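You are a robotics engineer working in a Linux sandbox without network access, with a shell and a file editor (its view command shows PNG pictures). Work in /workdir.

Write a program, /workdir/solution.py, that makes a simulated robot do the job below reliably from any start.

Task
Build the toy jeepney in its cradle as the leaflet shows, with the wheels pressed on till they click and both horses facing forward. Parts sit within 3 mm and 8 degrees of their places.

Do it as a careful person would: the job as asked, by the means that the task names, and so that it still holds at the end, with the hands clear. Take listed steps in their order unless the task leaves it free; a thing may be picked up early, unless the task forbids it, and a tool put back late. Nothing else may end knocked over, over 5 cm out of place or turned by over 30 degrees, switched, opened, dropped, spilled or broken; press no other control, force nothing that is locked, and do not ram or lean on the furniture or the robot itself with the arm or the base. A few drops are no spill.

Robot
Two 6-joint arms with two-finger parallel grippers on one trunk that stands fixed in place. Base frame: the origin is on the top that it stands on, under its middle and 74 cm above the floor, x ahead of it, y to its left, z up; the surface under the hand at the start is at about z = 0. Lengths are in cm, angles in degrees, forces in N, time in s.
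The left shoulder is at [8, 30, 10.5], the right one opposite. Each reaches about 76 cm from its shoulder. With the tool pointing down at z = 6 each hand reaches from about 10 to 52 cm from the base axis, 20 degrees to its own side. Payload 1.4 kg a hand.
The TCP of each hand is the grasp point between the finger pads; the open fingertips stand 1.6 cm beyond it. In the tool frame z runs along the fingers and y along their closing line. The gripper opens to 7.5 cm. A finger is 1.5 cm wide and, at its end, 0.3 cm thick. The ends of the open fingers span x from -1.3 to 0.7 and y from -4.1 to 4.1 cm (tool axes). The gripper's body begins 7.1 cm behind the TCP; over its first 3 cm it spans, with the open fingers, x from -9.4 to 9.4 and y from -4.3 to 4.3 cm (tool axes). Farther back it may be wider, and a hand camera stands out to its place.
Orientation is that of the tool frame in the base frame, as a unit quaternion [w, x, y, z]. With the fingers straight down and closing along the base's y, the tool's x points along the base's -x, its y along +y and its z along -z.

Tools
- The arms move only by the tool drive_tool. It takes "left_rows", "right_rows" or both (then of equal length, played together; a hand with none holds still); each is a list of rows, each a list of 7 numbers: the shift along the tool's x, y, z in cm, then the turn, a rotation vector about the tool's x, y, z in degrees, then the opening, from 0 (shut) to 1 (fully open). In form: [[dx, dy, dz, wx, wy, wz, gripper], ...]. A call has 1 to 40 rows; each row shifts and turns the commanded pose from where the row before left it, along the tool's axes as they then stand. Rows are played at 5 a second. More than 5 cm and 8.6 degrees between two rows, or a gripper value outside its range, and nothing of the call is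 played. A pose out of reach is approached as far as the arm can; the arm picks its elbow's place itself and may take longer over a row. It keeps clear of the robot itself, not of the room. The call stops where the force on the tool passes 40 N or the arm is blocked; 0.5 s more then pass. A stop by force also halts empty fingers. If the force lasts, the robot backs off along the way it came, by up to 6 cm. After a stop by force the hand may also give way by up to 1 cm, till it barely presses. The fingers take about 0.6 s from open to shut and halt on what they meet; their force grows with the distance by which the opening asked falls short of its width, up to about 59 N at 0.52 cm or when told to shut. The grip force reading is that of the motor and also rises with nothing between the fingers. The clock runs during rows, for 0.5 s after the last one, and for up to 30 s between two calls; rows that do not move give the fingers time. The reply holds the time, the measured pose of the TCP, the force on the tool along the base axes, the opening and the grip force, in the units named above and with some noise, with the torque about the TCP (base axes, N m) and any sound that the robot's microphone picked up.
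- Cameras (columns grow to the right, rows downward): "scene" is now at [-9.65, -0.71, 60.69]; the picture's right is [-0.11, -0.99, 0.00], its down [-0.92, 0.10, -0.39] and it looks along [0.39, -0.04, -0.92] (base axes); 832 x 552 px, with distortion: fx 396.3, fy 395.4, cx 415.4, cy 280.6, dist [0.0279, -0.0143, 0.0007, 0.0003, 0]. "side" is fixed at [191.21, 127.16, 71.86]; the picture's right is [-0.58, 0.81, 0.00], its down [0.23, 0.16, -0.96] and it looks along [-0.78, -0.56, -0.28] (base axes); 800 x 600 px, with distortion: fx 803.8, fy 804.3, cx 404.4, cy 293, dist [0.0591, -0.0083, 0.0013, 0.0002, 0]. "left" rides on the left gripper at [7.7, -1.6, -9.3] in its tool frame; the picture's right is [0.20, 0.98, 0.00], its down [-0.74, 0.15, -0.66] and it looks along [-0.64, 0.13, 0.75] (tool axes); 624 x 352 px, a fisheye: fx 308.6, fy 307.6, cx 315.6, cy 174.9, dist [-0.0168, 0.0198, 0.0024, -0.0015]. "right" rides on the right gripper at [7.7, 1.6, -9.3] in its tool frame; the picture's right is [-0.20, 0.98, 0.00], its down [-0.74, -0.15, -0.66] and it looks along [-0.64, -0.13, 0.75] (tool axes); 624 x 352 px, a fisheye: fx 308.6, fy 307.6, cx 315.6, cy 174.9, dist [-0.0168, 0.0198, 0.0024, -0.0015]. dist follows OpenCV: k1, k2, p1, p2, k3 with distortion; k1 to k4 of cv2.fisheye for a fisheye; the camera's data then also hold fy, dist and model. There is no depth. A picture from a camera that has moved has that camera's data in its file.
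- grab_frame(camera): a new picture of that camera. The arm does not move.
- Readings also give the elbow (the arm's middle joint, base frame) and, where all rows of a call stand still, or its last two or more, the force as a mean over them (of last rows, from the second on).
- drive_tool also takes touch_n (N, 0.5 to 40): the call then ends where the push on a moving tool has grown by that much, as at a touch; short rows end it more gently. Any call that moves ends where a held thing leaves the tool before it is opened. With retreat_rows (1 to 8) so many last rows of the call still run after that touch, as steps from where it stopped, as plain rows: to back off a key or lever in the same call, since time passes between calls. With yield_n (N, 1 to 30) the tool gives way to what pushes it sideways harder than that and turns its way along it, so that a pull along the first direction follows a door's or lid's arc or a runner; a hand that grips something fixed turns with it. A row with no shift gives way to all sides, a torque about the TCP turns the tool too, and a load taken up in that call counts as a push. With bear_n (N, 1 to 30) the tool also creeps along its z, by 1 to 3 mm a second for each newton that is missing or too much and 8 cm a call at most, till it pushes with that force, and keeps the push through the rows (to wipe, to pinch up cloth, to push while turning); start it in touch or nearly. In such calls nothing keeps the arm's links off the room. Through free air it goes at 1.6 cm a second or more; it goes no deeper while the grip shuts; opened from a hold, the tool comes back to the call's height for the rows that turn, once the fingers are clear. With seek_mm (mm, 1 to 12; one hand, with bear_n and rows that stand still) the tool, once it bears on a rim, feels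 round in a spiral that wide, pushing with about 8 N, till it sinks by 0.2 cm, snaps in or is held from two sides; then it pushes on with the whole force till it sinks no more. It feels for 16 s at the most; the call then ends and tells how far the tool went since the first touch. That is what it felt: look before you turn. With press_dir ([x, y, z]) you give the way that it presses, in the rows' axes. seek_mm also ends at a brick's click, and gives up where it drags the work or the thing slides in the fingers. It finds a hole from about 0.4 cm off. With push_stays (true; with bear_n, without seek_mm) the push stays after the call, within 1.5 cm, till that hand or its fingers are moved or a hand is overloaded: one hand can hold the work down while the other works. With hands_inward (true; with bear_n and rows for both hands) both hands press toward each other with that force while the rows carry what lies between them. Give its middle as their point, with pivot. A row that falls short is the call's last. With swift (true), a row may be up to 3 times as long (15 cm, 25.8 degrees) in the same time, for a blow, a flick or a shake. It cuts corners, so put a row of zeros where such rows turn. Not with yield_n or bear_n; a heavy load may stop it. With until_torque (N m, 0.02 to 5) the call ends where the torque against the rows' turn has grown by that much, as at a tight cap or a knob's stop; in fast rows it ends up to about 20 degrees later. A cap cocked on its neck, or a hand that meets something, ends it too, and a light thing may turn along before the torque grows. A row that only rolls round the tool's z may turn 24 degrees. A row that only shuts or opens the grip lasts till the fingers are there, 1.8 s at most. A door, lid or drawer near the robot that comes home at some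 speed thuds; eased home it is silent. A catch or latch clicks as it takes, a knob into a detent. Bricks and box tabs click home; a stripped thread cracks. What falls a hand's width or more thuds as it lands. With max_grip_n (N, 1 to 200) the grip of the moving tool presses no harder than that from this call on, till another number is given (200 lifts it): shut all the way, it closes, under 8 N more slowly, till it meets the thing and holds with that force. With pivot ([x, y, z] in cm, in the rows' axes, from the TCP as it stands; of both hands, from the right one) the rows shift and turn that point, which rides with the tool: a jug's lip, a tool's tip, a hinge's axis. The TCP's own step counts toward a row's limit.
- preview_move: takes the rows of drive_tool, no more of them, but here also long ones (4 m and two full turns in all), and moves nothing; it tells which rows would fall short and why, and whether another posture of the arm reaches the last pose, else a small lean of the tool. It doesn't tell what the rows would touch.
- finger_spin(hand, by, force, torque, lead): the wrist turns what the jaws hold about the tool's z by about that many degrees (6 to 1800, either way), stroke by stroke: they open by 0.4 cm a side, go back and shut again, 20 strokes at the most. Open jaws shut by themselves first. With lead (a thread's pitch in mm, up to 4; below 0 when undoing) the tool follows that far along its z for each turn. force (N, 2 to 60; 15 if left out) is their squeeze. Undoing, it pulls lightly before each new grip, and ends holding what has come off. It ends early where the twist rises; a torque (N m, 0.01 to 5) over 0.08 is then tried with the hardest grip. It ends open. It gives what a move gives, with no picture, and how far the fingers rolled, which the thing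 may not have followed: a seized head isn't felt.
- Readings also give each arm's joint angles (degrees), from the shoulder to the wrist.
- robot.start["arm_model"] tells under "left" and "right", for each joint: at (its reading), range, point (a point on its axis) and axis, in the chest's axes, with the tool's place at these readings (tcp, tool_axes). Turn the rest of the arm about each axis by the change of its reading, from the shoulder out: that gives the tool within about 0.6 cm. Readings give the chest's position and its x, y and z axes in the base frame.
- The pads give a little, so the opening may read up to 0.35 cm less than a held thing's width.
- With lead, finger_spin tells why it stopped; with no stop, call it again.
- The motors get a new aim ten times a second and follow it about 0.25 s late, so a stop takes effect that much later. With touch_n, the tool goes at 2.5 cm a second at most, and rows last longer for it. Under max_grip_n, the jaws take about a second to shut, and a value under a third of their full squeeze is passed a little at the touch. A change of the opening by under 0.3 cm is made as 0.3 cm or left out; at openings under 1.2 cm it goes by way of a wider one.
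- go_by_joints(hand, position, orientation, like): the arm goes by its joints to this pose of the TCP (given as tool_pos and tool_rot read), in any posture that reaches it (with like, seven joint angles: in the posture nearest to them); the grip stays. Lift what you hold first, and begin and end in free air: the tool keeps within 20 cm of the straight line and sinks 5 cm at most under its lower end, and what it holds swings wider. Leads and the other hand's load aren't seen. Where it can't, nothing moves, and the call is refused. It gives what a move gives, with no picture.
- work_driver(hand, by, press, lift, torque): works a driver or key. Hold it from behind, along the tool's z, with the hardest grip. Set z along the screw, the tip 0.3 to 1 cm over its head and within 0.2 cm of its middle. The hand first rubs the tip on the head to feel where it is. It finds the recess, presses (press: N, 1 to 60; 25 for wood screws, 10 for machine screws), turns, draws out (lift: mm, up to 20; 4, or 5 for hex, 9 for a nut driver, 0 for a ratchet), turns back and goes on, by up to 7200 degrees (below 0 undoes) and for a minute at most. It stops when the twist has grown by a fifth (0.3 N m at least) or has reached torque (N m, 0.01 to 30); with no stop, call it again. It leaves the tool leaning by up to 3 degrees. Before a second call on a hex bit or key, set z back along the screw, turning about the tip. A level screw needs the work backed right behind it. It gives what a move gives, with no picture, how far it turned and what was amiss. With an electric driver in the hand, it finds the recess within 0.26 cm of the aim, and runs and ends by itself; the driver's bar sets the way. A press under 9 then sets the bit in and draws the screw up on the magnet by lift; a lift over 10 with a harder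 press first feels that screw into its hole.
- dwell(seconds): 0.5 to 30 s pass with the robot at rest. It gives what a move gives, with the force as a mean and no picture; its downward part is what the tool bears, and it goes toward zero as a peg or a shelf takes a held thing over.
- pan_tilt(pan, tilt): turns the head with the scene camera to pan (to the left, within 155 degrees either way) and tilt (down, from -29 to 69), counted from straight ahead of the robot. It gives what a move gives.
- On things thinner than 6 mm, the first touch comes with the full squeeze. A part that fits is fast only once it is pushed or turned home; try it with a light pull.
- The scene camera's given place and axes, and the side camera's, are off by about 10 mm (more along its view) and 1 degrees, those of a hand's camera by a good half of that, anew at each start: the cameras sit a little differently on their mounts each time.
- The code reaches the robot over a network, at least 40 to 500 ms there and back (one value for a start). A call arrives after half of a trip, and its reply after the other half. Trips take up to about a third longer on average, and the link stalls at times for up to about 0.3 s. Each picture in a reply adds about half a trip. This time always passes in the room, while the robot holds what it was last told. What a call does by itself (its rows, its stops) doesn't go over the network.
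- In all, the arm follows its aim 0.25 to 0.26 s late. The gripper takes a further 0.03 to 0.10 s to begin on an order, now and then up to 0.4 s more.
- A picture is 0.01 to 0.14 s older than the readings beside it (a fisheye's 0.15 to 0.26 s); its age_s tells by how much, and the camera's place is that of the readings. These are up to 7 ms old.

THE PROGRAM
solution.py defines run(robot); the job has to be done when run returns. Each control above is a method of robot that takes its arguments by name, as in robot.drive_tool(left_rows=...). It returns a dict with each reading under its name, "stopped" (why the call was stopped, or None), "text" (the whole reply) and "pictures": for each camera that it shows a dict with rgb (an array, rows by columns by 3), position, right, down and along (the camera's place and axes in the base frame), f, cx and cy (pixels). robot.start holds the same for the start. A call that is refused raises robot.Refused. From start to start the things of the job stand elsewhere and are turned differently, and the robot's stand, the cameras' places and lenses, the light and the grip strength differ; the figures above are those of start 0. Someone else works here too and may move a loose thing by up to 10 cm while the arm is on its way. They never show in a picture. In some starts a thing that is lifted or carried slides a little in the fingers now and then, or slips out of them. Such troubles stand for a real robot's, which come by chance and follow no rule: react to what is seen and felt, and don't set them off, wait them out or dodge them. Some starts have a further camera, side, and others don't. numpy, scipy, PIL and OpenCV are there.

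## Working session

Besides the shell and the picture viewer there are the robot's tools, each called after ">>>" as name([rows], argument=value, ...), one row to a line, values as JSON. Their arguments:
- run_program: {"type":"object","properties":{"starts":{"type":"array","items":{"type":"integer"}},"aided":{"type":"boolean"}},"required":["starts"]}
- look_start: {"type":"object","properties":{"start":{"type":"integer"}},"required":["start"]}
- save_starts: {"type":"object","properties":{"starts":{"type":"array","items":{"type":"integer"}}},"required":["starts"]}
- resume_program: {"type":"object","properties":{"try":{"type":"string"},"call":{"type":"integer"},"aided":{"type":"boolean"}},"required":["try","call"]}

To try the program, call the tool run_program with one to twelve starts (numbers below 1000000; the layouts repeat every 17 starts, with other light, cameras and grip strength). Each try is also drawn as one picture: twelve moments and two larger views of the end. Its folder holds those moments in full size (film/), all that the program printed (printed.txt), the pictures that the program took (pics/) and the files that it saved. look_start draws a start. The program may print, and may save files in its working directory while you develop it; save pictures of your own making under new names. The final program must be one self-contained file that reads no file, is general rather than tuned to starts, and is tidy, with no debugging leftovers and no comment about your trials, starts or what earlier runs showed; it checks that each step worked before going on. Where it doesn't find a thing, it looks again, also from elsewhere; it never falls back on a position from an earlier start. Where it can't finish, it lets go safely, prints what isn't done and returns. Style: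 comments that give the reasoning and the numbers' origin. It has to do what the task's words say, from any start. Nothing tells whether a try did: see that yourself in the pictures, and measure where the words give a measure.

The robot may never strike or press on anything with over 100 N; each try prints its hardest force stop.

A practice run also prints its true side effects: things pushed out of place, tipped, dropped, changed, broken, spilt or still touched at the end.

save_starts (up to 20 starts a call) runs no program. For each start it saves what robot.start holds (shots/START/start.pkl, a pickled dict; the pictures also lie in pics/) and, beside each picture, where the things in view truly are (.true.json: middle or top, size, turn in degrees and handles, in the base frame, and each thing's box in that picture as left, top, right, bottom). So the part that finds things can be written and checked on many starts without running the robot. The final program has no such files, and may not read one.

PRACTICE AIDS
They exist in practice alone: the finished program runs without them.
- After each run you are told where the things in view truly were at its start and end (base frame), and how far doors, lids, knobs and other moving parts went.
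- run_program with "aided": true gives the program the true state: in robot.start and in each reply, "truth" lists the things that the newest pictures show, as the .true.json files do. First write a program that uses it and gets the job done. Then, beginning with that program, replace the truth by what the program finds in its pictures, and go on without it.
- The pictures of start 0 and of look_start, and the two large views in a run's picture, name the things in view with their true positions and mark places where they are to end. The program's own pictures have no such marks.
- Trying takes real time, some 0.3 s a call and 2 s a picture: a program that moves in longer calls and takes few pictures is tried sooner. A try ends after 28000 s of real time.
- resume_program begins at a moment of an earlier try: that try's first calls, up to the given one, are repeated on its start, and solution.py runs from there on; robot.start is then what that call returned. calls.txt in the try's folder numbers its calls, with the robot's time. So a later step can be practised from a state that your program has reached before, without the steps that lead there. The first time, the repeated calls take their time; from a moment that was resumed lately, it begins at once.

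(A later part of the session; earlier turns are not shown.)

```bash
cd /workdir; wc -l src/*.py; cat solution.py | head -60
```

```text
   169 src/a_geom.py
   134 src/b_kit.py
   236 src/c_vision.py
    75 src/d_arm.py
   164 src/e_belief.py
   172 src/f_world.py
   134 src/g_plan.py
   142 src/h_arm.py
    99 src/i_grips.py
   169 src/j_planner.py
   191 src/k_scout.py
   249 src/l_builder.py
  1934 total
import sys,os; sys.path.insert(0,'/workdir')
os.environ['OMP_NUM_THREADS']=os.environ['OPENBLAS_NUM_THREADS']='1'
import devrun
from devrun import *
cv2.setNumThreads(1)
A=list(range(14)); Bs=[4,5,6,7,12,13]; C=[8,9,10,11]
PLAN={1:A,7:A,6:[6,7,12,13,4,5],8:Bs,0:C+[6],4:C+[7,12,13],10:[7,12,13]+C,2:[4,5,7],3:[4,5,6],5:[7,12,13,4],13:[4,5,7],16:[4,5,7,12,13]}
def run(robot):
    k=int(os.getcwd().split('start')[-1].split('_')[0])
    main(robot,PLAN.get(k,A),40)
```

```bash
cd /workdir; cat src/a_geom.py src/b_kit.py
```

```text
import collections
import functools
import itertools

import cv2
import numpy as np
from scipy.sparse.csgraph import dijkstra
from scipy.spatial import cKDTree
from scipy.spatial.transform import Rotation

# ----------------------------------------------------------------------------------------------
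# Poses are 4 x 4 matrices; lengths are in cm and angles in radians unless a name says degrees.
# ----------------------------------------------------------------------------------------------
DEG = np.pi / 180
UP = np.array([0.0, 0.0, 1.0])


def rot(v):
    return cv2.Rodrigues(np.asarray(v, float))[0]


def rotvec(R):
    return Rotation.from_matrix(R).as_rotvec()


def pose(R=None, p=(0, 0, 0)):
    T = np.eye(4)
    if R is not None:
        T[:3, :3] = R
    T[:3, 3] = p
    return T


def shift(x, y=None, z=None):
    return pose(None, x if y is None else (x, y, z))


def flat(x, y, yaw, z=0.0):
    return pose(rot([0, 0, yaw]), (x, y, z))


def inv(T):
    return pose(T[:3, :3].T, -T[:3, :3].T @ T[:3, 3])


def apply(T, P):
    return np.asarray(P) @ T[:3, :3].T + T[:3, 3]


def twist(d):
    """The pose for a small step d = (shift, rotation vector)."""
    return pose(rot(d[3:]), d[:3])


def untwist(T):
    return np.r_[T[:3, 3], rotvec(T[:3, :3])]


def adjoint(T):
    """Turns a small step in T's own axes into the same step in the axes that T is given in."""
    R = T[:3, :3]
    return np.block([[R, np.cross(T[:3, 3], R.T).T], [np.zeros((3, 3)), R]])


def yaw_of(T):
    return np.arctan2(T[1, 0] - T[0, 1], T[0, 0] + T[1, 1])


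def unit(v):
    return v / (np.linalg.norm(v, axis=-1, keepdims=True) + 1e-12)


# ----------------------------------------------------------------------------------------------
# Shapes: every thing is a union of convex solids, each with a colour class.
# ----------------------------------------------------------------------------------------------
TABLE, BLACK, CHROME, WOOD, RED, YELLOW, BLUE, GREEN, ANY, FINGER, PAPER, LIGHT = range(12)


def prism(outline, axis, lo, hi, colour, far=None, smooth=False):
    """An outline in the two other axes, drawn out along `axis`; `far` is its shape at `hi`."""
    rings = [np.insert(np.array(o, float), axis, v, axis=1)
             for o, v in ((outline, lo), (outline if far is None else far, hi))]
    return rings[0], rings[1], colour, smooth


def box(x0, x1, y0, y1, z0, z1, colour):
    return prism([(x0, y0), (x1, y0), (x1, y1), (x0, y1)], 2, z0, z1, colour)


def rod(centre, radius, axis, lo, hi, colour, far=None, sides=12):
    a = (np.arange(sides) + 0.5) * 2 * np.pi / sides
    ring = np.c_[np.cos(a), np.sin(a)] / np.sqrt(np.cos(np.pi / sides))
    return prism(centre + radius * ring, axis, lo, hi, colour,
                 centre + (far or radius) * ring, smooth=True)


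def socket(x, y, half_x, half_y, wall, z0, z1, colour):
    """Four walls round an opening of the given half sizes."""
    X, Y = half_x + wall, half_y + wall
    return [box(x - X, x + X, y + s * half_y, y + s * Y, z0, z1, colour) for s in (-1, 1)] + \
           [box(x + s * half_x, x + s * X, y - half_y, y + half_y, z0, z1, colour) for s in (-1, 1)]


def moved(solids, T):
    return [(apply(T, a), apply(T, b), *rest) for a, b, *rest in solids]


class Shape:
    """The faces of some solids, for casting rays, and their edges, for matching with pictures."""

    def __init__(self, solids):
        self.solids = solids
        normals, offsets, colours, first, edges = [], [], [], [], []
        for index, (a, b, colour, smooth) in enumerate(solids):
            n, k = len(a), sum(map(len, normals))
            a1, b1 = np.roll(a, -1, 0), np.roll(b, -1, 0)
            N = unit(np.vstack([np.cross(b1 - a, b - a1), np.cross(a, a1).sum(0), np.cross(b, b1).sum(0)]))
            on = np.vstack([(a + a1 + b + b1) / 4, a.mean(0), b.mean(0)])
            N *= np.sign(((on - (a + b).mean(0) / 2) * N).sum(1))[:, None]
            normals.append(N)
            offsets.append((N * on).sum(1))
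            colours += [colour] * (n + 2)
            first.append(k)
            for i in range(n):
                edges += [(a[i], a1[i], k + i, k + n, False, index), (b[i], b1[i], k + i, k + n + 1, False, index),
                          (a[i], b[i], k + i, k + (i - 1) % n, smooth, index)]
        self.normal, self.offset = np.vstack(normals), np.concatenate(offsets)
        self.colour, self.first = np.array(colours), np.array(first + [len(colours)])
        self.a, self.b, self.face1, self.face2, self.smooth, self.owner = map(np.array, zip(*edges))
        corners = [np.vstack(s[:2]) for s in solids]
        self.lo, self.hi = np.array([c.min(0) for c in corners]), np.array([c.max(0) for c in corners])
        self.centre = (self.lo.min(0) + self.hi.max(0)) / 2
        self.radius = np.linalg.norm(self.hi.max(0) - self.centre)

    def cast(self, eye, rays):
        """Distance to the first face that each unit ray meets (inf for none), and that face."""
        depth, face = np.full(len(rays), np.inf), np.zeros(len(rays), int)
        step = 1 / (rays.T + 1e-12)
        near, far = np.zeros((len(self.lo), len(rays))), np.inf
        for k in range(3):
            t0, t1 = np.outer(self.lo[:, k] - eye[k], step[k]), np.outer(self.hi[:, k] - eye[k], step[k])
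            near, far = np.maximum(near, np.minimum(t0, t1)), np.minimum(far, np.maximum(t0, t1))
        in_bounds = near <= far
        for s in np.flatnonzero(in_bounds.any(1)):
            i, f = np.flatnonzero(in_bounds[s]), slice(self.first[s], self.first[s + 1])
            slope = rays[i] @ self.normal[f].T + 1e-12
            t = (self.offset[f] - self.normal[f] @ eye) / slope
            entries = np.where(slope < 0, t, -np.inf)
            entry = entries.max(1)
            hit = (entry < np.where(slope > 0, t, np.inf).min(1)) & (entry > 0) & (entry < depth[i])
            depth[i[hit]], face[i[hit]] = entry[hit], entries[hit].argmax(1) + self.first[s]
        return depth, face

    def distance(self, P):
        """Distance of points from the shape: exact for boxes, else it errs on the small side."""
        to_faces = np.maximum.reduceat(P @ self.normal.T - self.offset, self.first[:-1], axis=1)
        to_box = sum(np.maximum(np.abs(P[:, k, None] - (lo + hi) / 2) - (hi - lo) / 2, 0) ** 2
                     for k, (lo, hi) in enumerate(zip(self.lo.T, self.hi.T)))
        return np.where(to_faces > 0, np.maximum(to_faces, np.sqrt(to_box)), to_faces).min(1)

    def skin(self):
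        """Points along all edges, about a centimetre apart."""
        spacing = 1.2
        counts = np.ceil(np.linalg.norm(self.b - self.a, axis=1) / spacing).astype(int) + 1
        P = np.vstack([np.linspace(a, b, n) for a, b, n in zip(self.a, self.b, counts)])
        cells = np.rint(P / (0.7 * spacing))
        outer_first = np.argsort(-np.linalg.norm(P - self.centre, axis=1))
        return P[outer_first][np.unique(cells[outer_first], axis=0, return_index=True)[1]]


# ----------------------------------------------------------------------------------------------
# The kit, as measured from close pictures. Each part's frame has the jeepney's front towards -x
# and z = 0 at its underside; a wheel's origin is its middle, with the hub towards +y.
# ----------------------------------------------------------------------------------------------
SIDES = (-1, 1)
DECK, RAIL_TOP, WALL = 4.78, 5.52, 0.22
AXLES_X, AXLE_Z, AXLE_TIP, COLLAR = (-8.9, 7.1), 3.0, 5.4, 4.33
BOARD_TOP = 0.8


def chassis_solids():
    solids = [box(-12.5, 12.33, -4.21, 4.21, 3.7, DECK, BLACK),
              box(-13.31, -12.76, -4.4, 4.4, 3.41, 4.46, CHROME),      # bumper
              box(12.33, 13.41, -1.7, 1.7, 3.75, 3.95, CHROME),        # rear step
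              box(-11.55, 11.37, -2.6, 2.6, 0, 1.94, WOOD),            # cradle
              box(-11.55, 11.37, -2.6, 2.6, 1.94, 3.7, ANY)]
    solids += socket(-4.41, 0, 0.48, 3.18, WALL, DECK, RAIL_TOP, CHROME)
    for s in SIDES:
        solids += socket(4.2, s * 3.54, 7.63, 0.47, WALL, DECK, RAIL_TOP, CHROME)
        for x in AXLES_X:
            solids += [box(x - 0.75, x + 0.75, s * 2.6, s * 4.2, 2.25, 3.7, BLACK),
                       rod((x, AXLE_Z), 0.59, 1, s * 4.2, s * COLLAR, CHROME),
                       rod((x, AXLE_Z), 0.28, 1, s * COLLAR, s * AXLE_TIP, CHROME, 0.24, 8)]
    for peg in [(2.2, 1.95), (2.2, -1.95), (9.2, 1.95), (9.2, -1.95), (-10.6, 0), (-6.8, 0)]:
        solids += [rod(peg, 0.29, 2, DECK, 5.39, WOOD, sides=10), rod(peg, 0.29, 2, 5.39, 5.62, WOOD, 0.18, 10)]
    return solids


def board_slots(side):
    """Kind, place and half opening of the slots in the parts board on that side of the chassis."""
    def slot(kind, x, y, degrees, z, half):
        return kind, flat(x, side * y, degrees * DEG, z), half
    hub_out = 0 if side > 0 else 180
    return [slot("wheel", -8.5, -4.0, hub_out, 3.0, (1.76, 0.84)), slot("wheel", 0, -4.0, hub_out, 3.0, (1.76, 0.84)),
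            slot("panel", -4.0, 4.0, 0, BOARD_TOP, (7.66, 0.49)),
            slot("horse", 9.55, 4.8, 90 * side, BOARD_TOP, (0.48, 1.04)),
            slot("windscreen", 9.5, -3.0, 0, BOARD_TOP, (0.5, 3.2))]


def board_solids(side):
    solids = [box(-12.42, 12.42, -6.43, 6.43, 0, BOARD_TOP, WOOD)]
    for _, T, half in board_slots(side):
        solids += socket(*T[:2, 3], *half, WALL, BOARD_TOP, 1.52, WOOD)
    return solids


def bonnet_solids():
    solids = [box(-3.47, 3.57, -2.73, 2.73, 0, 3.31, RED), box(-3.63, -3.47, -1.49, 1.49, 0.53, 2.9, ANY)]
    for s in SIDES:
        solids += [box(-2.86, 2.71, s * 2.73, s * 5.59, 0.78, 1.02, YELLOW),
                   rod((s * 2.16, 2.2), 0.47, 0, -3.75, -3.47, CHROME)]
        solids += socket(-1.79, s * 1.6, 1.02, 0.51, 0.2, 3.31, 4.02, CHROME)
    return solids


def roof_solids():
    solids = [box(-8.94, 8.94, -4.28, 4.28, 0.54, 1.16, BLUE), box(-2.61, 5.26, -1.93, 1.93, 1.16, 2.9, WOOD)]
    solids += [box(x - 0.13, x + 0.13, -1.95, 1.95, 1.16, 2.92, BLACK) for x in (-0.9, 3.53)]
    solids += socket(-7.25, 0, 0.48, 2.8, WALL, 1.16, 1.76, CHROME)
    for s in SIDES:
        solids += [box(-8.59, 9.0, s * 4.04, s * 4.29, 0, 0.54, YELLOW),
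                   box(-5.65, 8.29, s * 3.84, s * 4.15, 1.16, 1.63, CHROME)]
    return solids


def panel_solids():
    bands = [(0, 0.8, ANY), (0.8, 2.23, RED), (2.23, 2.55, YELLOW), (2.55, 3.18, CHROME), (5.47, 6.17, YELLOW)]
    return [box(-7.46, 7.46, -0.33, 0.33, *band) for band in bands] + \
           [box(x - 0.25, x + 0.25, -0.33, 0.33, 3.18, 5.47, CHROME) for x in (-7.21, -3.6, 0, 3.6, 7.21)]


def windscreen_solids():
    return [box(-0.33, 0.33, -3.03, 3.03, 0, 3.61, RED), box(-0.33, 0.33, -3.03, 3.03, 5.65, 6.15, RED),
            box(-0.1, 0.1, -2.7, 2.7, 3.61, 5.65, ANY)] + \
           [box(-0.33, 0.33, y - 0.18, y + 0.18, 3.61, 5.65, CHROME) for y in (-2.85, 0, 2.85)]


def wheel_solids():
    shoulders = [rod((0, 0), 2.18, 1, s * 0.5, s * 0.67, BLACK, 1.92, 24) for s in SIDES]
    return [rod((0, 0), 2.18, 1, -0.5, 0.5, BLACK, sides=24), *shoulders,
            rod((0, 0), 1.33, 1, 0.67, 0.7, YELLOW, sides=16), rod((0, 0), 0.79, 1, 0.7, 0.73, CHROME)]


def horse_solids():
    outlines = [[(-1.05, 0.55), (-0.6, 0.55), (-0.6, 1.4), (-1.05, 1.4)],      # forelegs
                [(0.5, 0.55), (0.9, 0.55), (0.9, 1.4), (0.5, 1.4)],            # hind legs
                [(-1.05, 1.4), (0.9, 1.4), (0.9, 2.35), (-1.05, 2.35)],        # body
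                [(-1.05, 2.35), (-0.3, 2.35), (-0.9, 3.52), (-1.12, 2.8)],     # neck
                [(-1.7, 2.9), (-1.45, 2.6), (-1.12, 2.8), (-0.9, 3.52)],       # head
                [(0.9, 1.8), (1.38, 1.25), (1.42, 1.55), (0.9, 2.25)]]         # tail
    return [box(-0.9, 0.9, -0.38, 0.38, 0, 0.55, CHROME)] + [prism(o, 1, -0.29, 0.29, CHROME) for o in outlines]


SHAPES = {kind: Shape(solids) for kind, solids in {
    "chassis": chassis_solids(), "left board": board_solids(1), "right board": board_solids(-1),
    "bonnet": bonnet_solids(), "roof": roof_solids(), "panel": panel_solids(),
    "windscreen": windscreen_solids(), "horse": horse_solids(), "wheel": wheel_solids(),
    "bench": [box(-4.97, 4.97, -0.78, 0.78, 0, 1.23, WOOD), box(-4.91, 4.91, -0.74, 0.74, 1.23, 2.12, GREEN)],
    "sign": [box(-0.33, 0.33, -2.56, 2.56, 0, 2.59, YELLOW)],
    "leaflet": [prism([(-9.65, 0), (9.65, 0), (5.6, 26.5), (5.3, 26.5)], 1, -21, 21, PAPER)],
}.items()}


def resting(kind, degrees):
    """The pose of a part that lies on the table over the origin, turned by this rotation vector."""
    shape, R = SHAPES[kind], rot(np.array(degrees) * DEG)
    middle = R @ shape.centre
    return pose(R, (-middle[0], -middle[1], -(shape.a @ R[2]).min()))


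# The robot's own bodies that show in pictures: the fingers' slides, an arm's foot, the head's pole.
SLIDES = Shape([box(-9.0, 0.6, -4.5, 4.5, -9.0, -6.2, FINGER)])
FOOT = Shape([box(-3.8, 3.8, -10.2, 10.2, 0, 0.6, FINGER), rod((0, 0), 5.2, 2, 0.6, 14, FINGER)])
POLE = Shape([rod((0, 0), 4.6, 2, 0, 4.5, ANY), rod((0, 0), 3.4, 2, 4.5, 11, FINGER),
              prism([(-3, -2), (1.5, -2), (1.5, 2), (-3, 2)], 2, 11, 66, FINGER,
                    [(-17, -2), (-12, -2), (-12, 2), (-17, 2)])])


OPEN = 7.5
PAD = np.array([-0.1, 0, 0.9])      # the point between the pads, near their tips, that goes on a part


def hand_shape(width):
    """Both fingers in the tool frame: wedges with a straight front edge at +x."""
    sections = [(1.6, -0.68, 0, 0.29), (-1.04, -2.92, 0.06, 0.73), (-4.7, -6.25, 0.3, 2.25), (-6.6, -8.6, 0.3, 2.6)]
    solids = []
    for s in SIDES:
        rings = [[(x, s * (width / 2 + y)) for x, y in ((0.54, inner), (0.54, outer), (back, outer), (back, inner))]
                 for _, back, inner, outer in sections]
        solids += [prism(rings[k], 2, sections[k][0], sections[k + 1][0], FINGER, rings[k + 1]) for k in range(3)]
    return Shape(solids)
```

```bash
cd /workdir; cat src/c_vision.py src/d_arm.py
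```

```text
# ----------------------------------------------------------------------------------------------
# Pictures. A thing's pose is found by laying the edges of its shape on those in a hand camera's
# picture. A "scene" is a list of (shape, pose in the camera's frame), the thing sought first.
# ----------------------------------------------------------------------------------------------
QUARTER_TURN = np.array([[0.0, 1], [-1, 0]])
IMAGE_CIRCLE = 325      # px; the fisheye's picture is black outside this radius
TABLE_TINT = np.array([0.91, 1, 0.92])


def ramp(x, zero, one):
    return np.clip((x - zero) / (one - zero), 0, 1)


def colour_classes(image):
    """How well each pixel suits each colour class, for a picture with the table at 200."""
    hue, sat, val = cv2.split(cv2.cvtColor(cv2.GaussianBlur(image, (0, 0), 0.6) + 4, cv2.COLOR_RGB2HSV))

    def near(centre, inner, outer):
        return ramp(np.abs((hue - centre + 180) % 360 - 180), outer, inner)
    dark = ramp(val, 135, 85) * ramp(sat * val, 32, 18)
    classes = {TABLE: near(120, 45, 70) * ramp(sat, 0.5, 0.35) * ramp(val, 45, 90),
               BLACK: dark, FINGER: dark, LIGHT: 1 - dark, ANY: np.full_like(val, 0.5),
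               CHROME: 0.25 + 0.45 * ramp(val, 60, 130) * ramp(sat, 0.5, 0.25),
               WOOD: near(34, 7, 16) * ramp(sat, 0.22, 0.38) * ramp(val, 25, 50) * ramp(sat, 0.95, 0.75),
               RED: near(2, 12, 22) * ramp(sat, 0.25, 0.45) * ramp(val, 25, 50),
               YELLOW: near(48, 7, 14) * ramp(sat, 0.28, 0.45) * ramp(val, 35, 70),
               BLUE: near(222, 20, 35) * ramp(sat, 0.15, 0.35) * ramp(val, 15, 35),
               GREEN: near(140, 20, 35) * ramp(sat, 0.3, 0.48) * ramp(val, 15, 35),
               PAPER: near(25, 35, 55) * ramp(sat, 0.36, 0.26) * ramp(val, 85, 120)}
    return (255 * np.stack([classes[c] for c in sorted(classes)], -1)).astype(np.uint8)


class Lens:
    def __init__(self, picture):
        self.size = np.array(picture["rgb"].shape[1::-1])
        self.focal, self.centre = np.array([picture["f"], picture["fy"]]), np.array([picture["cx"], picture["cy"]])
        self.stretch = np.r_[np.asarray(picture["dist"])[::-1], 1]

    def project(self, P):
        r = np.hypot(P[..., 0], P[..., 1]) + 1e-9
        angle = np.arctan2(r, P[..., 2])
        return (angle * np.polyval(self.stretch, angle ** 2) / r)[..., None] * P[..., :2] * self.focal + self.centre

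    def rays(self, pixels):
        u = (pixels - self.centre) / self.focal
        angle = r = np.linalg.norm(u, axis=-1) + 1e-9
        for _ in range(3):
            angle = r / np.polyval(self.stretch, angle ** 2)
        return np.concatenate([u * (np.sin(angle) / r)[..., None], np.cos(angle)[..., None]], -1)

    def shows(self, pixels, margin=5):
        return ((pixels > margin) & (pixels < self.size - 1 - margin)).all(-1) & \
               (np.linalg.norm(pixels - self.centre, axis=-1) < IMAGE_CIRCLE + 5 - margin)

    def flow(self, T, P):
        """How the pixels of a body's points P move with a small step of its pose T."""
        seen = apply(T, P)
        shifts = np.stack([self.project(seen + 1e-3 * axis) - self.project(seen) for axis in T[:3, :3].T], -1) * 1e3
        return np.concatenate([shifts, np.cross(P[:, None], shifts)], -1)


class View(Lens):
    def __init__(self, picture):
        super().__init__(picture)
        # Exposure and colour cast vary; the lit part of the pale green table sets them right.
        image = picture["rgb"].astype(np.float32)
        spots = cv2.GaussianBlur(image, (0, 0), 2)[::4, ::4].reshape(-1, 3)
        red, green, blue = spots.T
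        table = spots[(green > 1.01 * np.maximum(red, blue)) & (green < 1.3 * red) & (green > 70)]
        if len(table) > 100:
            lit = np.median(table[table[:, 1] >= np.percentile(table[:, 1], 60)], axis=0)
            image *= (200 / lit[1] * np.clip(TABLE_TINT * lit[1] / lit, 0.9, 1.1)).astype(np.float32)
        self.image = image
        self.classes = {0: colour_classes(self.image)}

    def suits(self, pixels, colours, blur=0):
        if blur not in self.classes:
            self.classes[blur] = cv2.blur(self.classes[0], (2 * blur + 1, 2 * blur + 1))
        x, y = np.moveaxis(np.clip(pixels + 0.5, 0, self.size - 1).astype(int), -1, 0)
        return self.classes[blur][y, x, colours] / np.float32(255)

    def colours(self, pixels):
        return cv2.remap(self.image, pixels.astype(np.float32), None, cv2.INTER_LINEAR,
                         borderMode=cv2.BORDER_REPLICATE)


def cast(scene, rays):
    """For each ray: distance, index in the scene, colour class and normal of what it meets."""
    n = len(rays)
    depth, who, colour, normal = np.full(n, 1e3), np.full(n, -1), np.full(n, TABLE), np.zeros((n, 3))
    for index, (shape, T) in enumerate(scene):
        centre = apply(T, shape.centre)
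        along = rays @ centre
        i = np.flatnonzero((centre @ centre - along ** 2 < shape.radius ** 2) & (along > -shape.radius))
        if len(i):
            d, face = shape.cast(inv(T)[:3, 3], rays[i] @ T[:3, :3])
            nearer = d < depth[i]
            i, face = i[nearer], face[nearer]
            depth[i], who[i], colour[i] = d[nearer], index, shape.colour[face]
            normal[i] = shape.normal[face] @ T[:3, :3].T
    return depth, who, colour, normal


class Edges:
    """Points on the edges of a scene's first thing that should show, about `gap` pixels apart."""

    def __init__(self, lens, scene, gap, most=400):
        shape, T = scene[0]
        facing = shape.normal @ inv(T)[:3, 3] > shape.offset
        one, other = facing[shape.face1], facing[shape.face2]
        shown = np.where(shape.smooth, one != other, one | other)
        A, B = apply(T, shape.a[shown]), apply(T, shape.b[shown])
        ends = np.r_[0, np.cumsum(np.linalg.norm(unit(A) - unit(B), axis=1) * lens.focal[0])]
        gap = max(gap, ends[-1] / (3 * most))
        marks = np.arange(gap / 2, ends[-1], gap)
        k = np.searchsorted(ends, marks) - 1
        P = A[k] + (B - A)[k] * ((marks - ends[k]) / np.diff(ends)[k])[:, None]
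        pixels = lens.project(P)
        normal = unit(lens.project(P + 0.01 * unit(B - A)[k]) - pixels) @ QUARTER_TURN
        keep = lens.shows(pixels) & (P[:, 2] > 1)
        P, pixels, normal = P[keep], pixels[keep], normal[keep]

        # Rays just either side tell whether an edge is hidden, and which colours meet at it.
        def beside(offset):
            hits = cast(scene, lens.rays(np.vstack([pixels - offset * normal, pixels + offset * normal])))
            return (h.reshape(2, len(pixels), *h.shape[1:]) for h in hits)
        depth, who, colour, face = beside(0.7)
        distance = np.linalg.norm(P, axis=1)
        slack = 0.2 + distance / 200
        own = (who == 0) & (np.abs(depth - distance) < slack)
        step = (colour[0] != colour[1]) | ((face[0] * face[1]).sum(1) < 0.8) | (np.ptp(depth, axis=0) > 2 * slack)
        keep = own.any(0) & (depth.min(0) > distance - slack) & step
        self.points, pixels, normal, colour = apply(inv(T), P[keep]), pixels[keep], normal[keep], colour[:, keep]

        # Creases may not show at all, thin stripes blur and chrome takes any colour: they count less.
        _, _, farther, _ = beside(2.5)
        self.plain = colour[0] != colour[1]
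        broad = (farther == colour).all(0) & ~np.isin(colour, (CHROME, ANY)).any(0)
        self.trust = np.where(self.plain, np.where(broad, 1, 0.35), 0.12)
        self.length = self.trust.sum() * gap
        colour[(colour == TABLE) & (colour[::-1] == FINGER)] = LIGHT    # the room may be behind a finger
        self.pixels, self.normal, self.colour = pixels, normal, colour
        self.flow = lens.flow(T, self.points)
        self.across = np.einsum("na,nak->nk", self.normal, self.flow)

    def doubt(self, cov):
        """How far (px) the edges may be off for this covariance of the pose."""
        return np.sqrt(np.einsum("nak,kl,nal->", self.flow, cov, self.flow) / len(self.flow))

    def find(self, view, reach):
        """For each point, the offset (px) and quality (0..1) of the best edge within `reach`."""
        offsets = np.arange(-reach - 1.5, reach + 1.6, 0.5)
        line = self.pixels[:, None] + offsets[:, None] * self.normal[:, None]
        profile = sum(view.colours(line + side * (self.normal @ QUARTER_TURN)[:, None]) for side in (-1.5, 0, 1.5)) / 3
        change = profile[:, 4:] - profile[:, :-4] + profile[:, 3:-1] - profile[:, 1:-3]
        strength = np.linalg.norm(change, axis=2) / 1.5
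        before, here, after = strength[:, :-2], strength[:, 1:-1], strength[:, 2:]
        offsets, line = offsets[3:-3], line[:, 3:-3]
        peak = offsets + 0.25 * (before - after) / np.minimum(before - 2 * here + after, -1e-6)
        quality = ((here >= before) & (here > after)) / (1 + ((10 + 0.06 * profile[:, 3:-3].mean(2)) / (here + 1e-6)) ** 2)

        # The right colours have to lie on the right sides, and black is darker than all else.
        (aa, ab), (ba, bb) = [[view.suits(line + side * self.normal[:, None], colour[:, None])
                               for side in (-2, 2)] for colour in self.colour]
        quality *= (0.1 + np.sqrt(aa * bb)) * np.where(aa - ab + bb - ba < -0.1, 0.1, 1)
        dark = np.isin(self.colour, (BLACK, FINGER)).astype(int)
        quality *= np.where((dark[0] - dark[1])[:, None] * change[:, 1:-1].sum(2) < 0, 0.1, 1)
        best = np.arange(len(line)), (quality * np.exp(-(offsets / reach) ** 2)).argmax(1)
        return np.clip(peak[best], -reach, reach), quality[best]


def rough_step(view, scene, cov, rng):
    """Searches within `cov` for the step that best brings the colours to their sides of the edges.
    Gives the step, its merit (0..1) and the width (px) of the edges that were used."""
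    edges = Edges(view, scene, 3, most=130)
    use = edges.plain
    if use.sum() < 6:
        return np.zeros(6), 0, 0
    pixels, normal, flow, (inner, outer) = edges.pixels[use], edges.normal[use], edges.flow[use], edges.colour[:, use]
    blur = int(np.clip(min(edges.doubt(cov) / 3, pixels.std(0).mean() / 5), 1, 5))
    mean, spread, stiffness = np.zeros(6), 2 * cov, np.linalg.inv(cov)
    for count in (400, 150, 150, 150, 150):
        steps = np.vstack([mean, mean + rng.standard_normal((count, 6)) @ np.linalg.cholesky(spread).T])
        moved = pixels + (steps @ flow.reshape(-1, 6).T).reshape(len(steps), -1, 2)
        merit = (view.suits(moved - (blur + 0.5) * normal, inner, blur) *
                 view.suits(moved + (blur + 0.5) * normal, outer, blur)) @ edges.trust[use] / edges.trust[use].sum()
        best = steps[np.argsort(0.001 * ((steps @ stiffness) * steps).sum(1) - merit)[:20]]
        mean, spread = best.mean(0), 0.8 * np.cov(best.T) + 0.2 * spread
    return best[0], merit.max(), blur


class Match:
    """The pose of a scene's first thing, which is expected there within the covariance `cov`."""
    LEAST = 10          # edge points needed to say anything
    EDGE_ERROR = 0.6    # px; neighbouring points share their errors, so at most 40 count in full

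    def __init__(self, view, scene, cov):
        (shape, start), others = scene[0], scene[1:]
        self.pose, self.score, self.length = start, 0, 0
        edges = Edges(view, scene, 3)
        if len(edges.pixels) < self.LEAST:
            return
        doubt, rng, scale = edges.doubt(cov), np.random.default_rng(0), 1
        if edges.length < 15 + 4 * doubt:       # a scrap of a thing fits in too many places
            return
        while doubt * scale > 2.5:
            step, _, blur = rough_step(view, [(shape, self.pose)] + others, cov * scale ** 2, rng)
            self.pose, scale = self.pose @ twist(step), min(scale / 3, 1.5 * blur / doubt)

        stiffness = np.linalg.inv(cov)
        for reach in (5, 3.5, 2.5) if doubt > 1.2 else (3.5, 2.5):
            if self.pose is not start:
                edges = Edges(view, [(shape, self.pose)] + others, 3)
            if len(edges.pixels) < self.LEAST:
                return
            offset, quality = edges.find(view, reach)
            weight = quality * np.sqrt(edges.trust)
            weight *= min(1, 40 / (weight.sum() + 1e-9)) / self.EDGE_ERROR ** 2
            so_far, step = untwist(inv(start) @ self.pose), np.zeros(6)
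            for _ in range(5):
                robust = weight / (1 + (3 * (offset - edges.across @ step) / reach) ** 2) ** 2
                self.info = (edges.across.T * robust) @ edges.across
                step = np.linalg.solve(self.info + stiffness, edges.across.T @ (robust * offset) - stiffness @ so_far)
            self.pose = self.pose @ twist(step)
        fits = quality * np.exp(-(offset - edges.across @ step) ** 2 / 2)
        self.step = untwist(inv(start) @ self.pose)
        self.surprise = np.sqrt(self.step @ stiffness @ self.step)      # in standard deviations
        self.score = np.average(fits, weights=edges.trust)
        self.length = edges.length

    @property
    def evidence(self):
        """Edges that are laid anywhere on a busy picture score up to about 0.25."""
        return (self.score - 0.25) * np.sqrt(self.length)


# ----------------------------------------------------------------------------------------------
# Kinematics. Joints here are (slew, shoulder, elbow, pitch, swing, roll), alike for both arms,
# with swing 0 for a straight wrist. The lengths are those of robot.start["arm_model"].
# ----------------------------------------------------------------------------------------------
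SHOULDER, UPPER_ARM, WRIST = (2.0, 10.5), 26.4, 7.4
FOREARM, FOREARM_RISE = np.hypot(24.5, 6.0), np.arctan2(6.0, 24.5)
WRIST_IN_TOOL = np.array([-4.41, 0, -16.63])
LEVEL_TOOL = np.array([[0.0, 0, 1], [0, 1, 0], [-1, 0, 0]])


def turns(axis, angles):
    R = np.zeros((len(angles), 3, 3))
    i, j = (axis + 1) % 3, (axis + 2) % 3
    R[:, axis, axis] = 1
    R[:, i, i] = R[:, j, j] = np.cos(angles)
    R[:, j, i], R[:, i, j] = np.sin(angles), -np.sin(angles)
    return R


class Linkage:
    """Forward and inverse kinematics of one arm, for many postures at once."""

    def __init__(self, model):
        used = [0, 1, 3, 4, 5, 6]
        self.foot = np.r_[model["point"][0][:2], 0.0]
        spans = np.array(model["range"])[used] - np.array([0, 0, 0, 0, 90, 0])[:, None]
        spans[0] *= model["axis"][0][2]
        self.low, self.high = np.sort(spans * DEG, axis=1).T

    def forward(self, q):
        """Tool poses; the places of shoulder, elbow, pitch joint and wrist; the swing axis."""
        q = np.atleast_2d(q)
        slew = turns(2, q[:, 0])
        forearm, pitch = q[:, 1] + q[:, 2] - np.pi / 2 - FOREARM_RISE, q[:, 1:4].sum(1) - np.pi / 2
        joints = [self.foot + slew @ np.array([SHOULDER[0], 0, SHOULDER[1]])]
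        for length, dip in ((UPPER_ARM, q[:, 1] - np.pi / 2), (FOREARM, forearm), (WRIST, pitch)):
            link = slew @ turns(1, dip)
            joints.append(joints[-1] + length * link[:, :, 0])
        T = np.tile(np.eye(4), (len(q), 1, 1))
        T[:, :3, :3] = link @ turns(2, q[:, 4]) @ turns(0, q[:, 5]) @ LEVEL_TOOL
        T[:, :3, 3] = joints[-1] - T[:, :3, :3] @ WRIST_IN_TOOL
        return T, np.stack(joints, 1), link[:, :, 2]

    def inverse(self, T, bias=0):
        """Joint readings for tool poses, if the joints stand `bias` beyond them; and their room."""
        T = np.reshape(T, (-1, 4, 4))
        w = T[:, :3, 3] + T[:, :3, :3] @ WRIST_IN_TOOL - self.foot
        middle = (self.low[0] + self.high[0]) / 2
        slew = (np.arctan2(w[:, 1], w[:, 0]) - middle + np.pi) % (2 * np.pi) + middle - np.pi
        R = turns(2, -slew) @ T[:, :3, :3] @ LEVEL_TOOL.T
        pitch, swing = np.arctan2(-R[:, 2, 0], R[:, 0, 0]), np.arcsin(np.clip(R[:, 1, 0], -1, 1))
        roll = np.arctan2(-R[:, 1, 2], R[:, 1, 1])
        out = np.hypot(w[:, 0], w[:, 1]) - WRIST * np.cos(pitch) - SHOULDER[0]
        up = w[:, 2] + WRIST * np.sin(pitch) - SHOULDER[1]
        cos_bend = (out ** 2 + up ** 2 - UPPER_ARM ** 2 - FOREARM ** 2) / (2 * UPPER_ARM * FOREARM)
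        bend = np.arccos(np.clip(cos_bend, -1, 1))
        shoulder = np.arctan2(out, up) - np.arctan2(FOREARM * np.sin(bend), UPPER_ARM + FOREARM * np.cos(bend))
        elbow = bend + FOREARM_RISE
        q = np.c_[slew, shoulder, elbow, pitch + np.pi / 2 - shoulder - elbow, swing, roll]
        return q - bias, np.where(np.abs(cos_bend) < 1, self.room(q - bias), -1)

    def jacobian(self, q):
        """How the tool moves, in its own axes, with each joint."""
        nearby = self.forward(q + 1e-4 * np.eye(7, 6, -1))[0]
        steps = inv(nearby[0]) @ nearby[1:] * 1e4
        return np.c_[steps[:, :3, 3], steps[:, [2, 0, 1], [1, 2, 0]]].T

    def room(self, q):
        """Distance (rad) from the limits. A straight elbow counts as one, and so does a wrist within
        7 cm of the slew axis, where small steps of the tool ask for great ones of that joint."""
        forearm, pitch = q[:, 1] + q[:, 2] - FOREARM_RISE, q[:, 1:4].sum(1)
        out = SHOULDER[0] + UPPER_ARM * np.sin(q[:, 1]) + FOREARM * np.sin(forearm) + WRIST * np.sin(pitch)
        return np.c_[q - self.low, self.high - q, (q[:, 2] - FOREARM_RISE) / 3, (out - 7) / 15].min(1)
```

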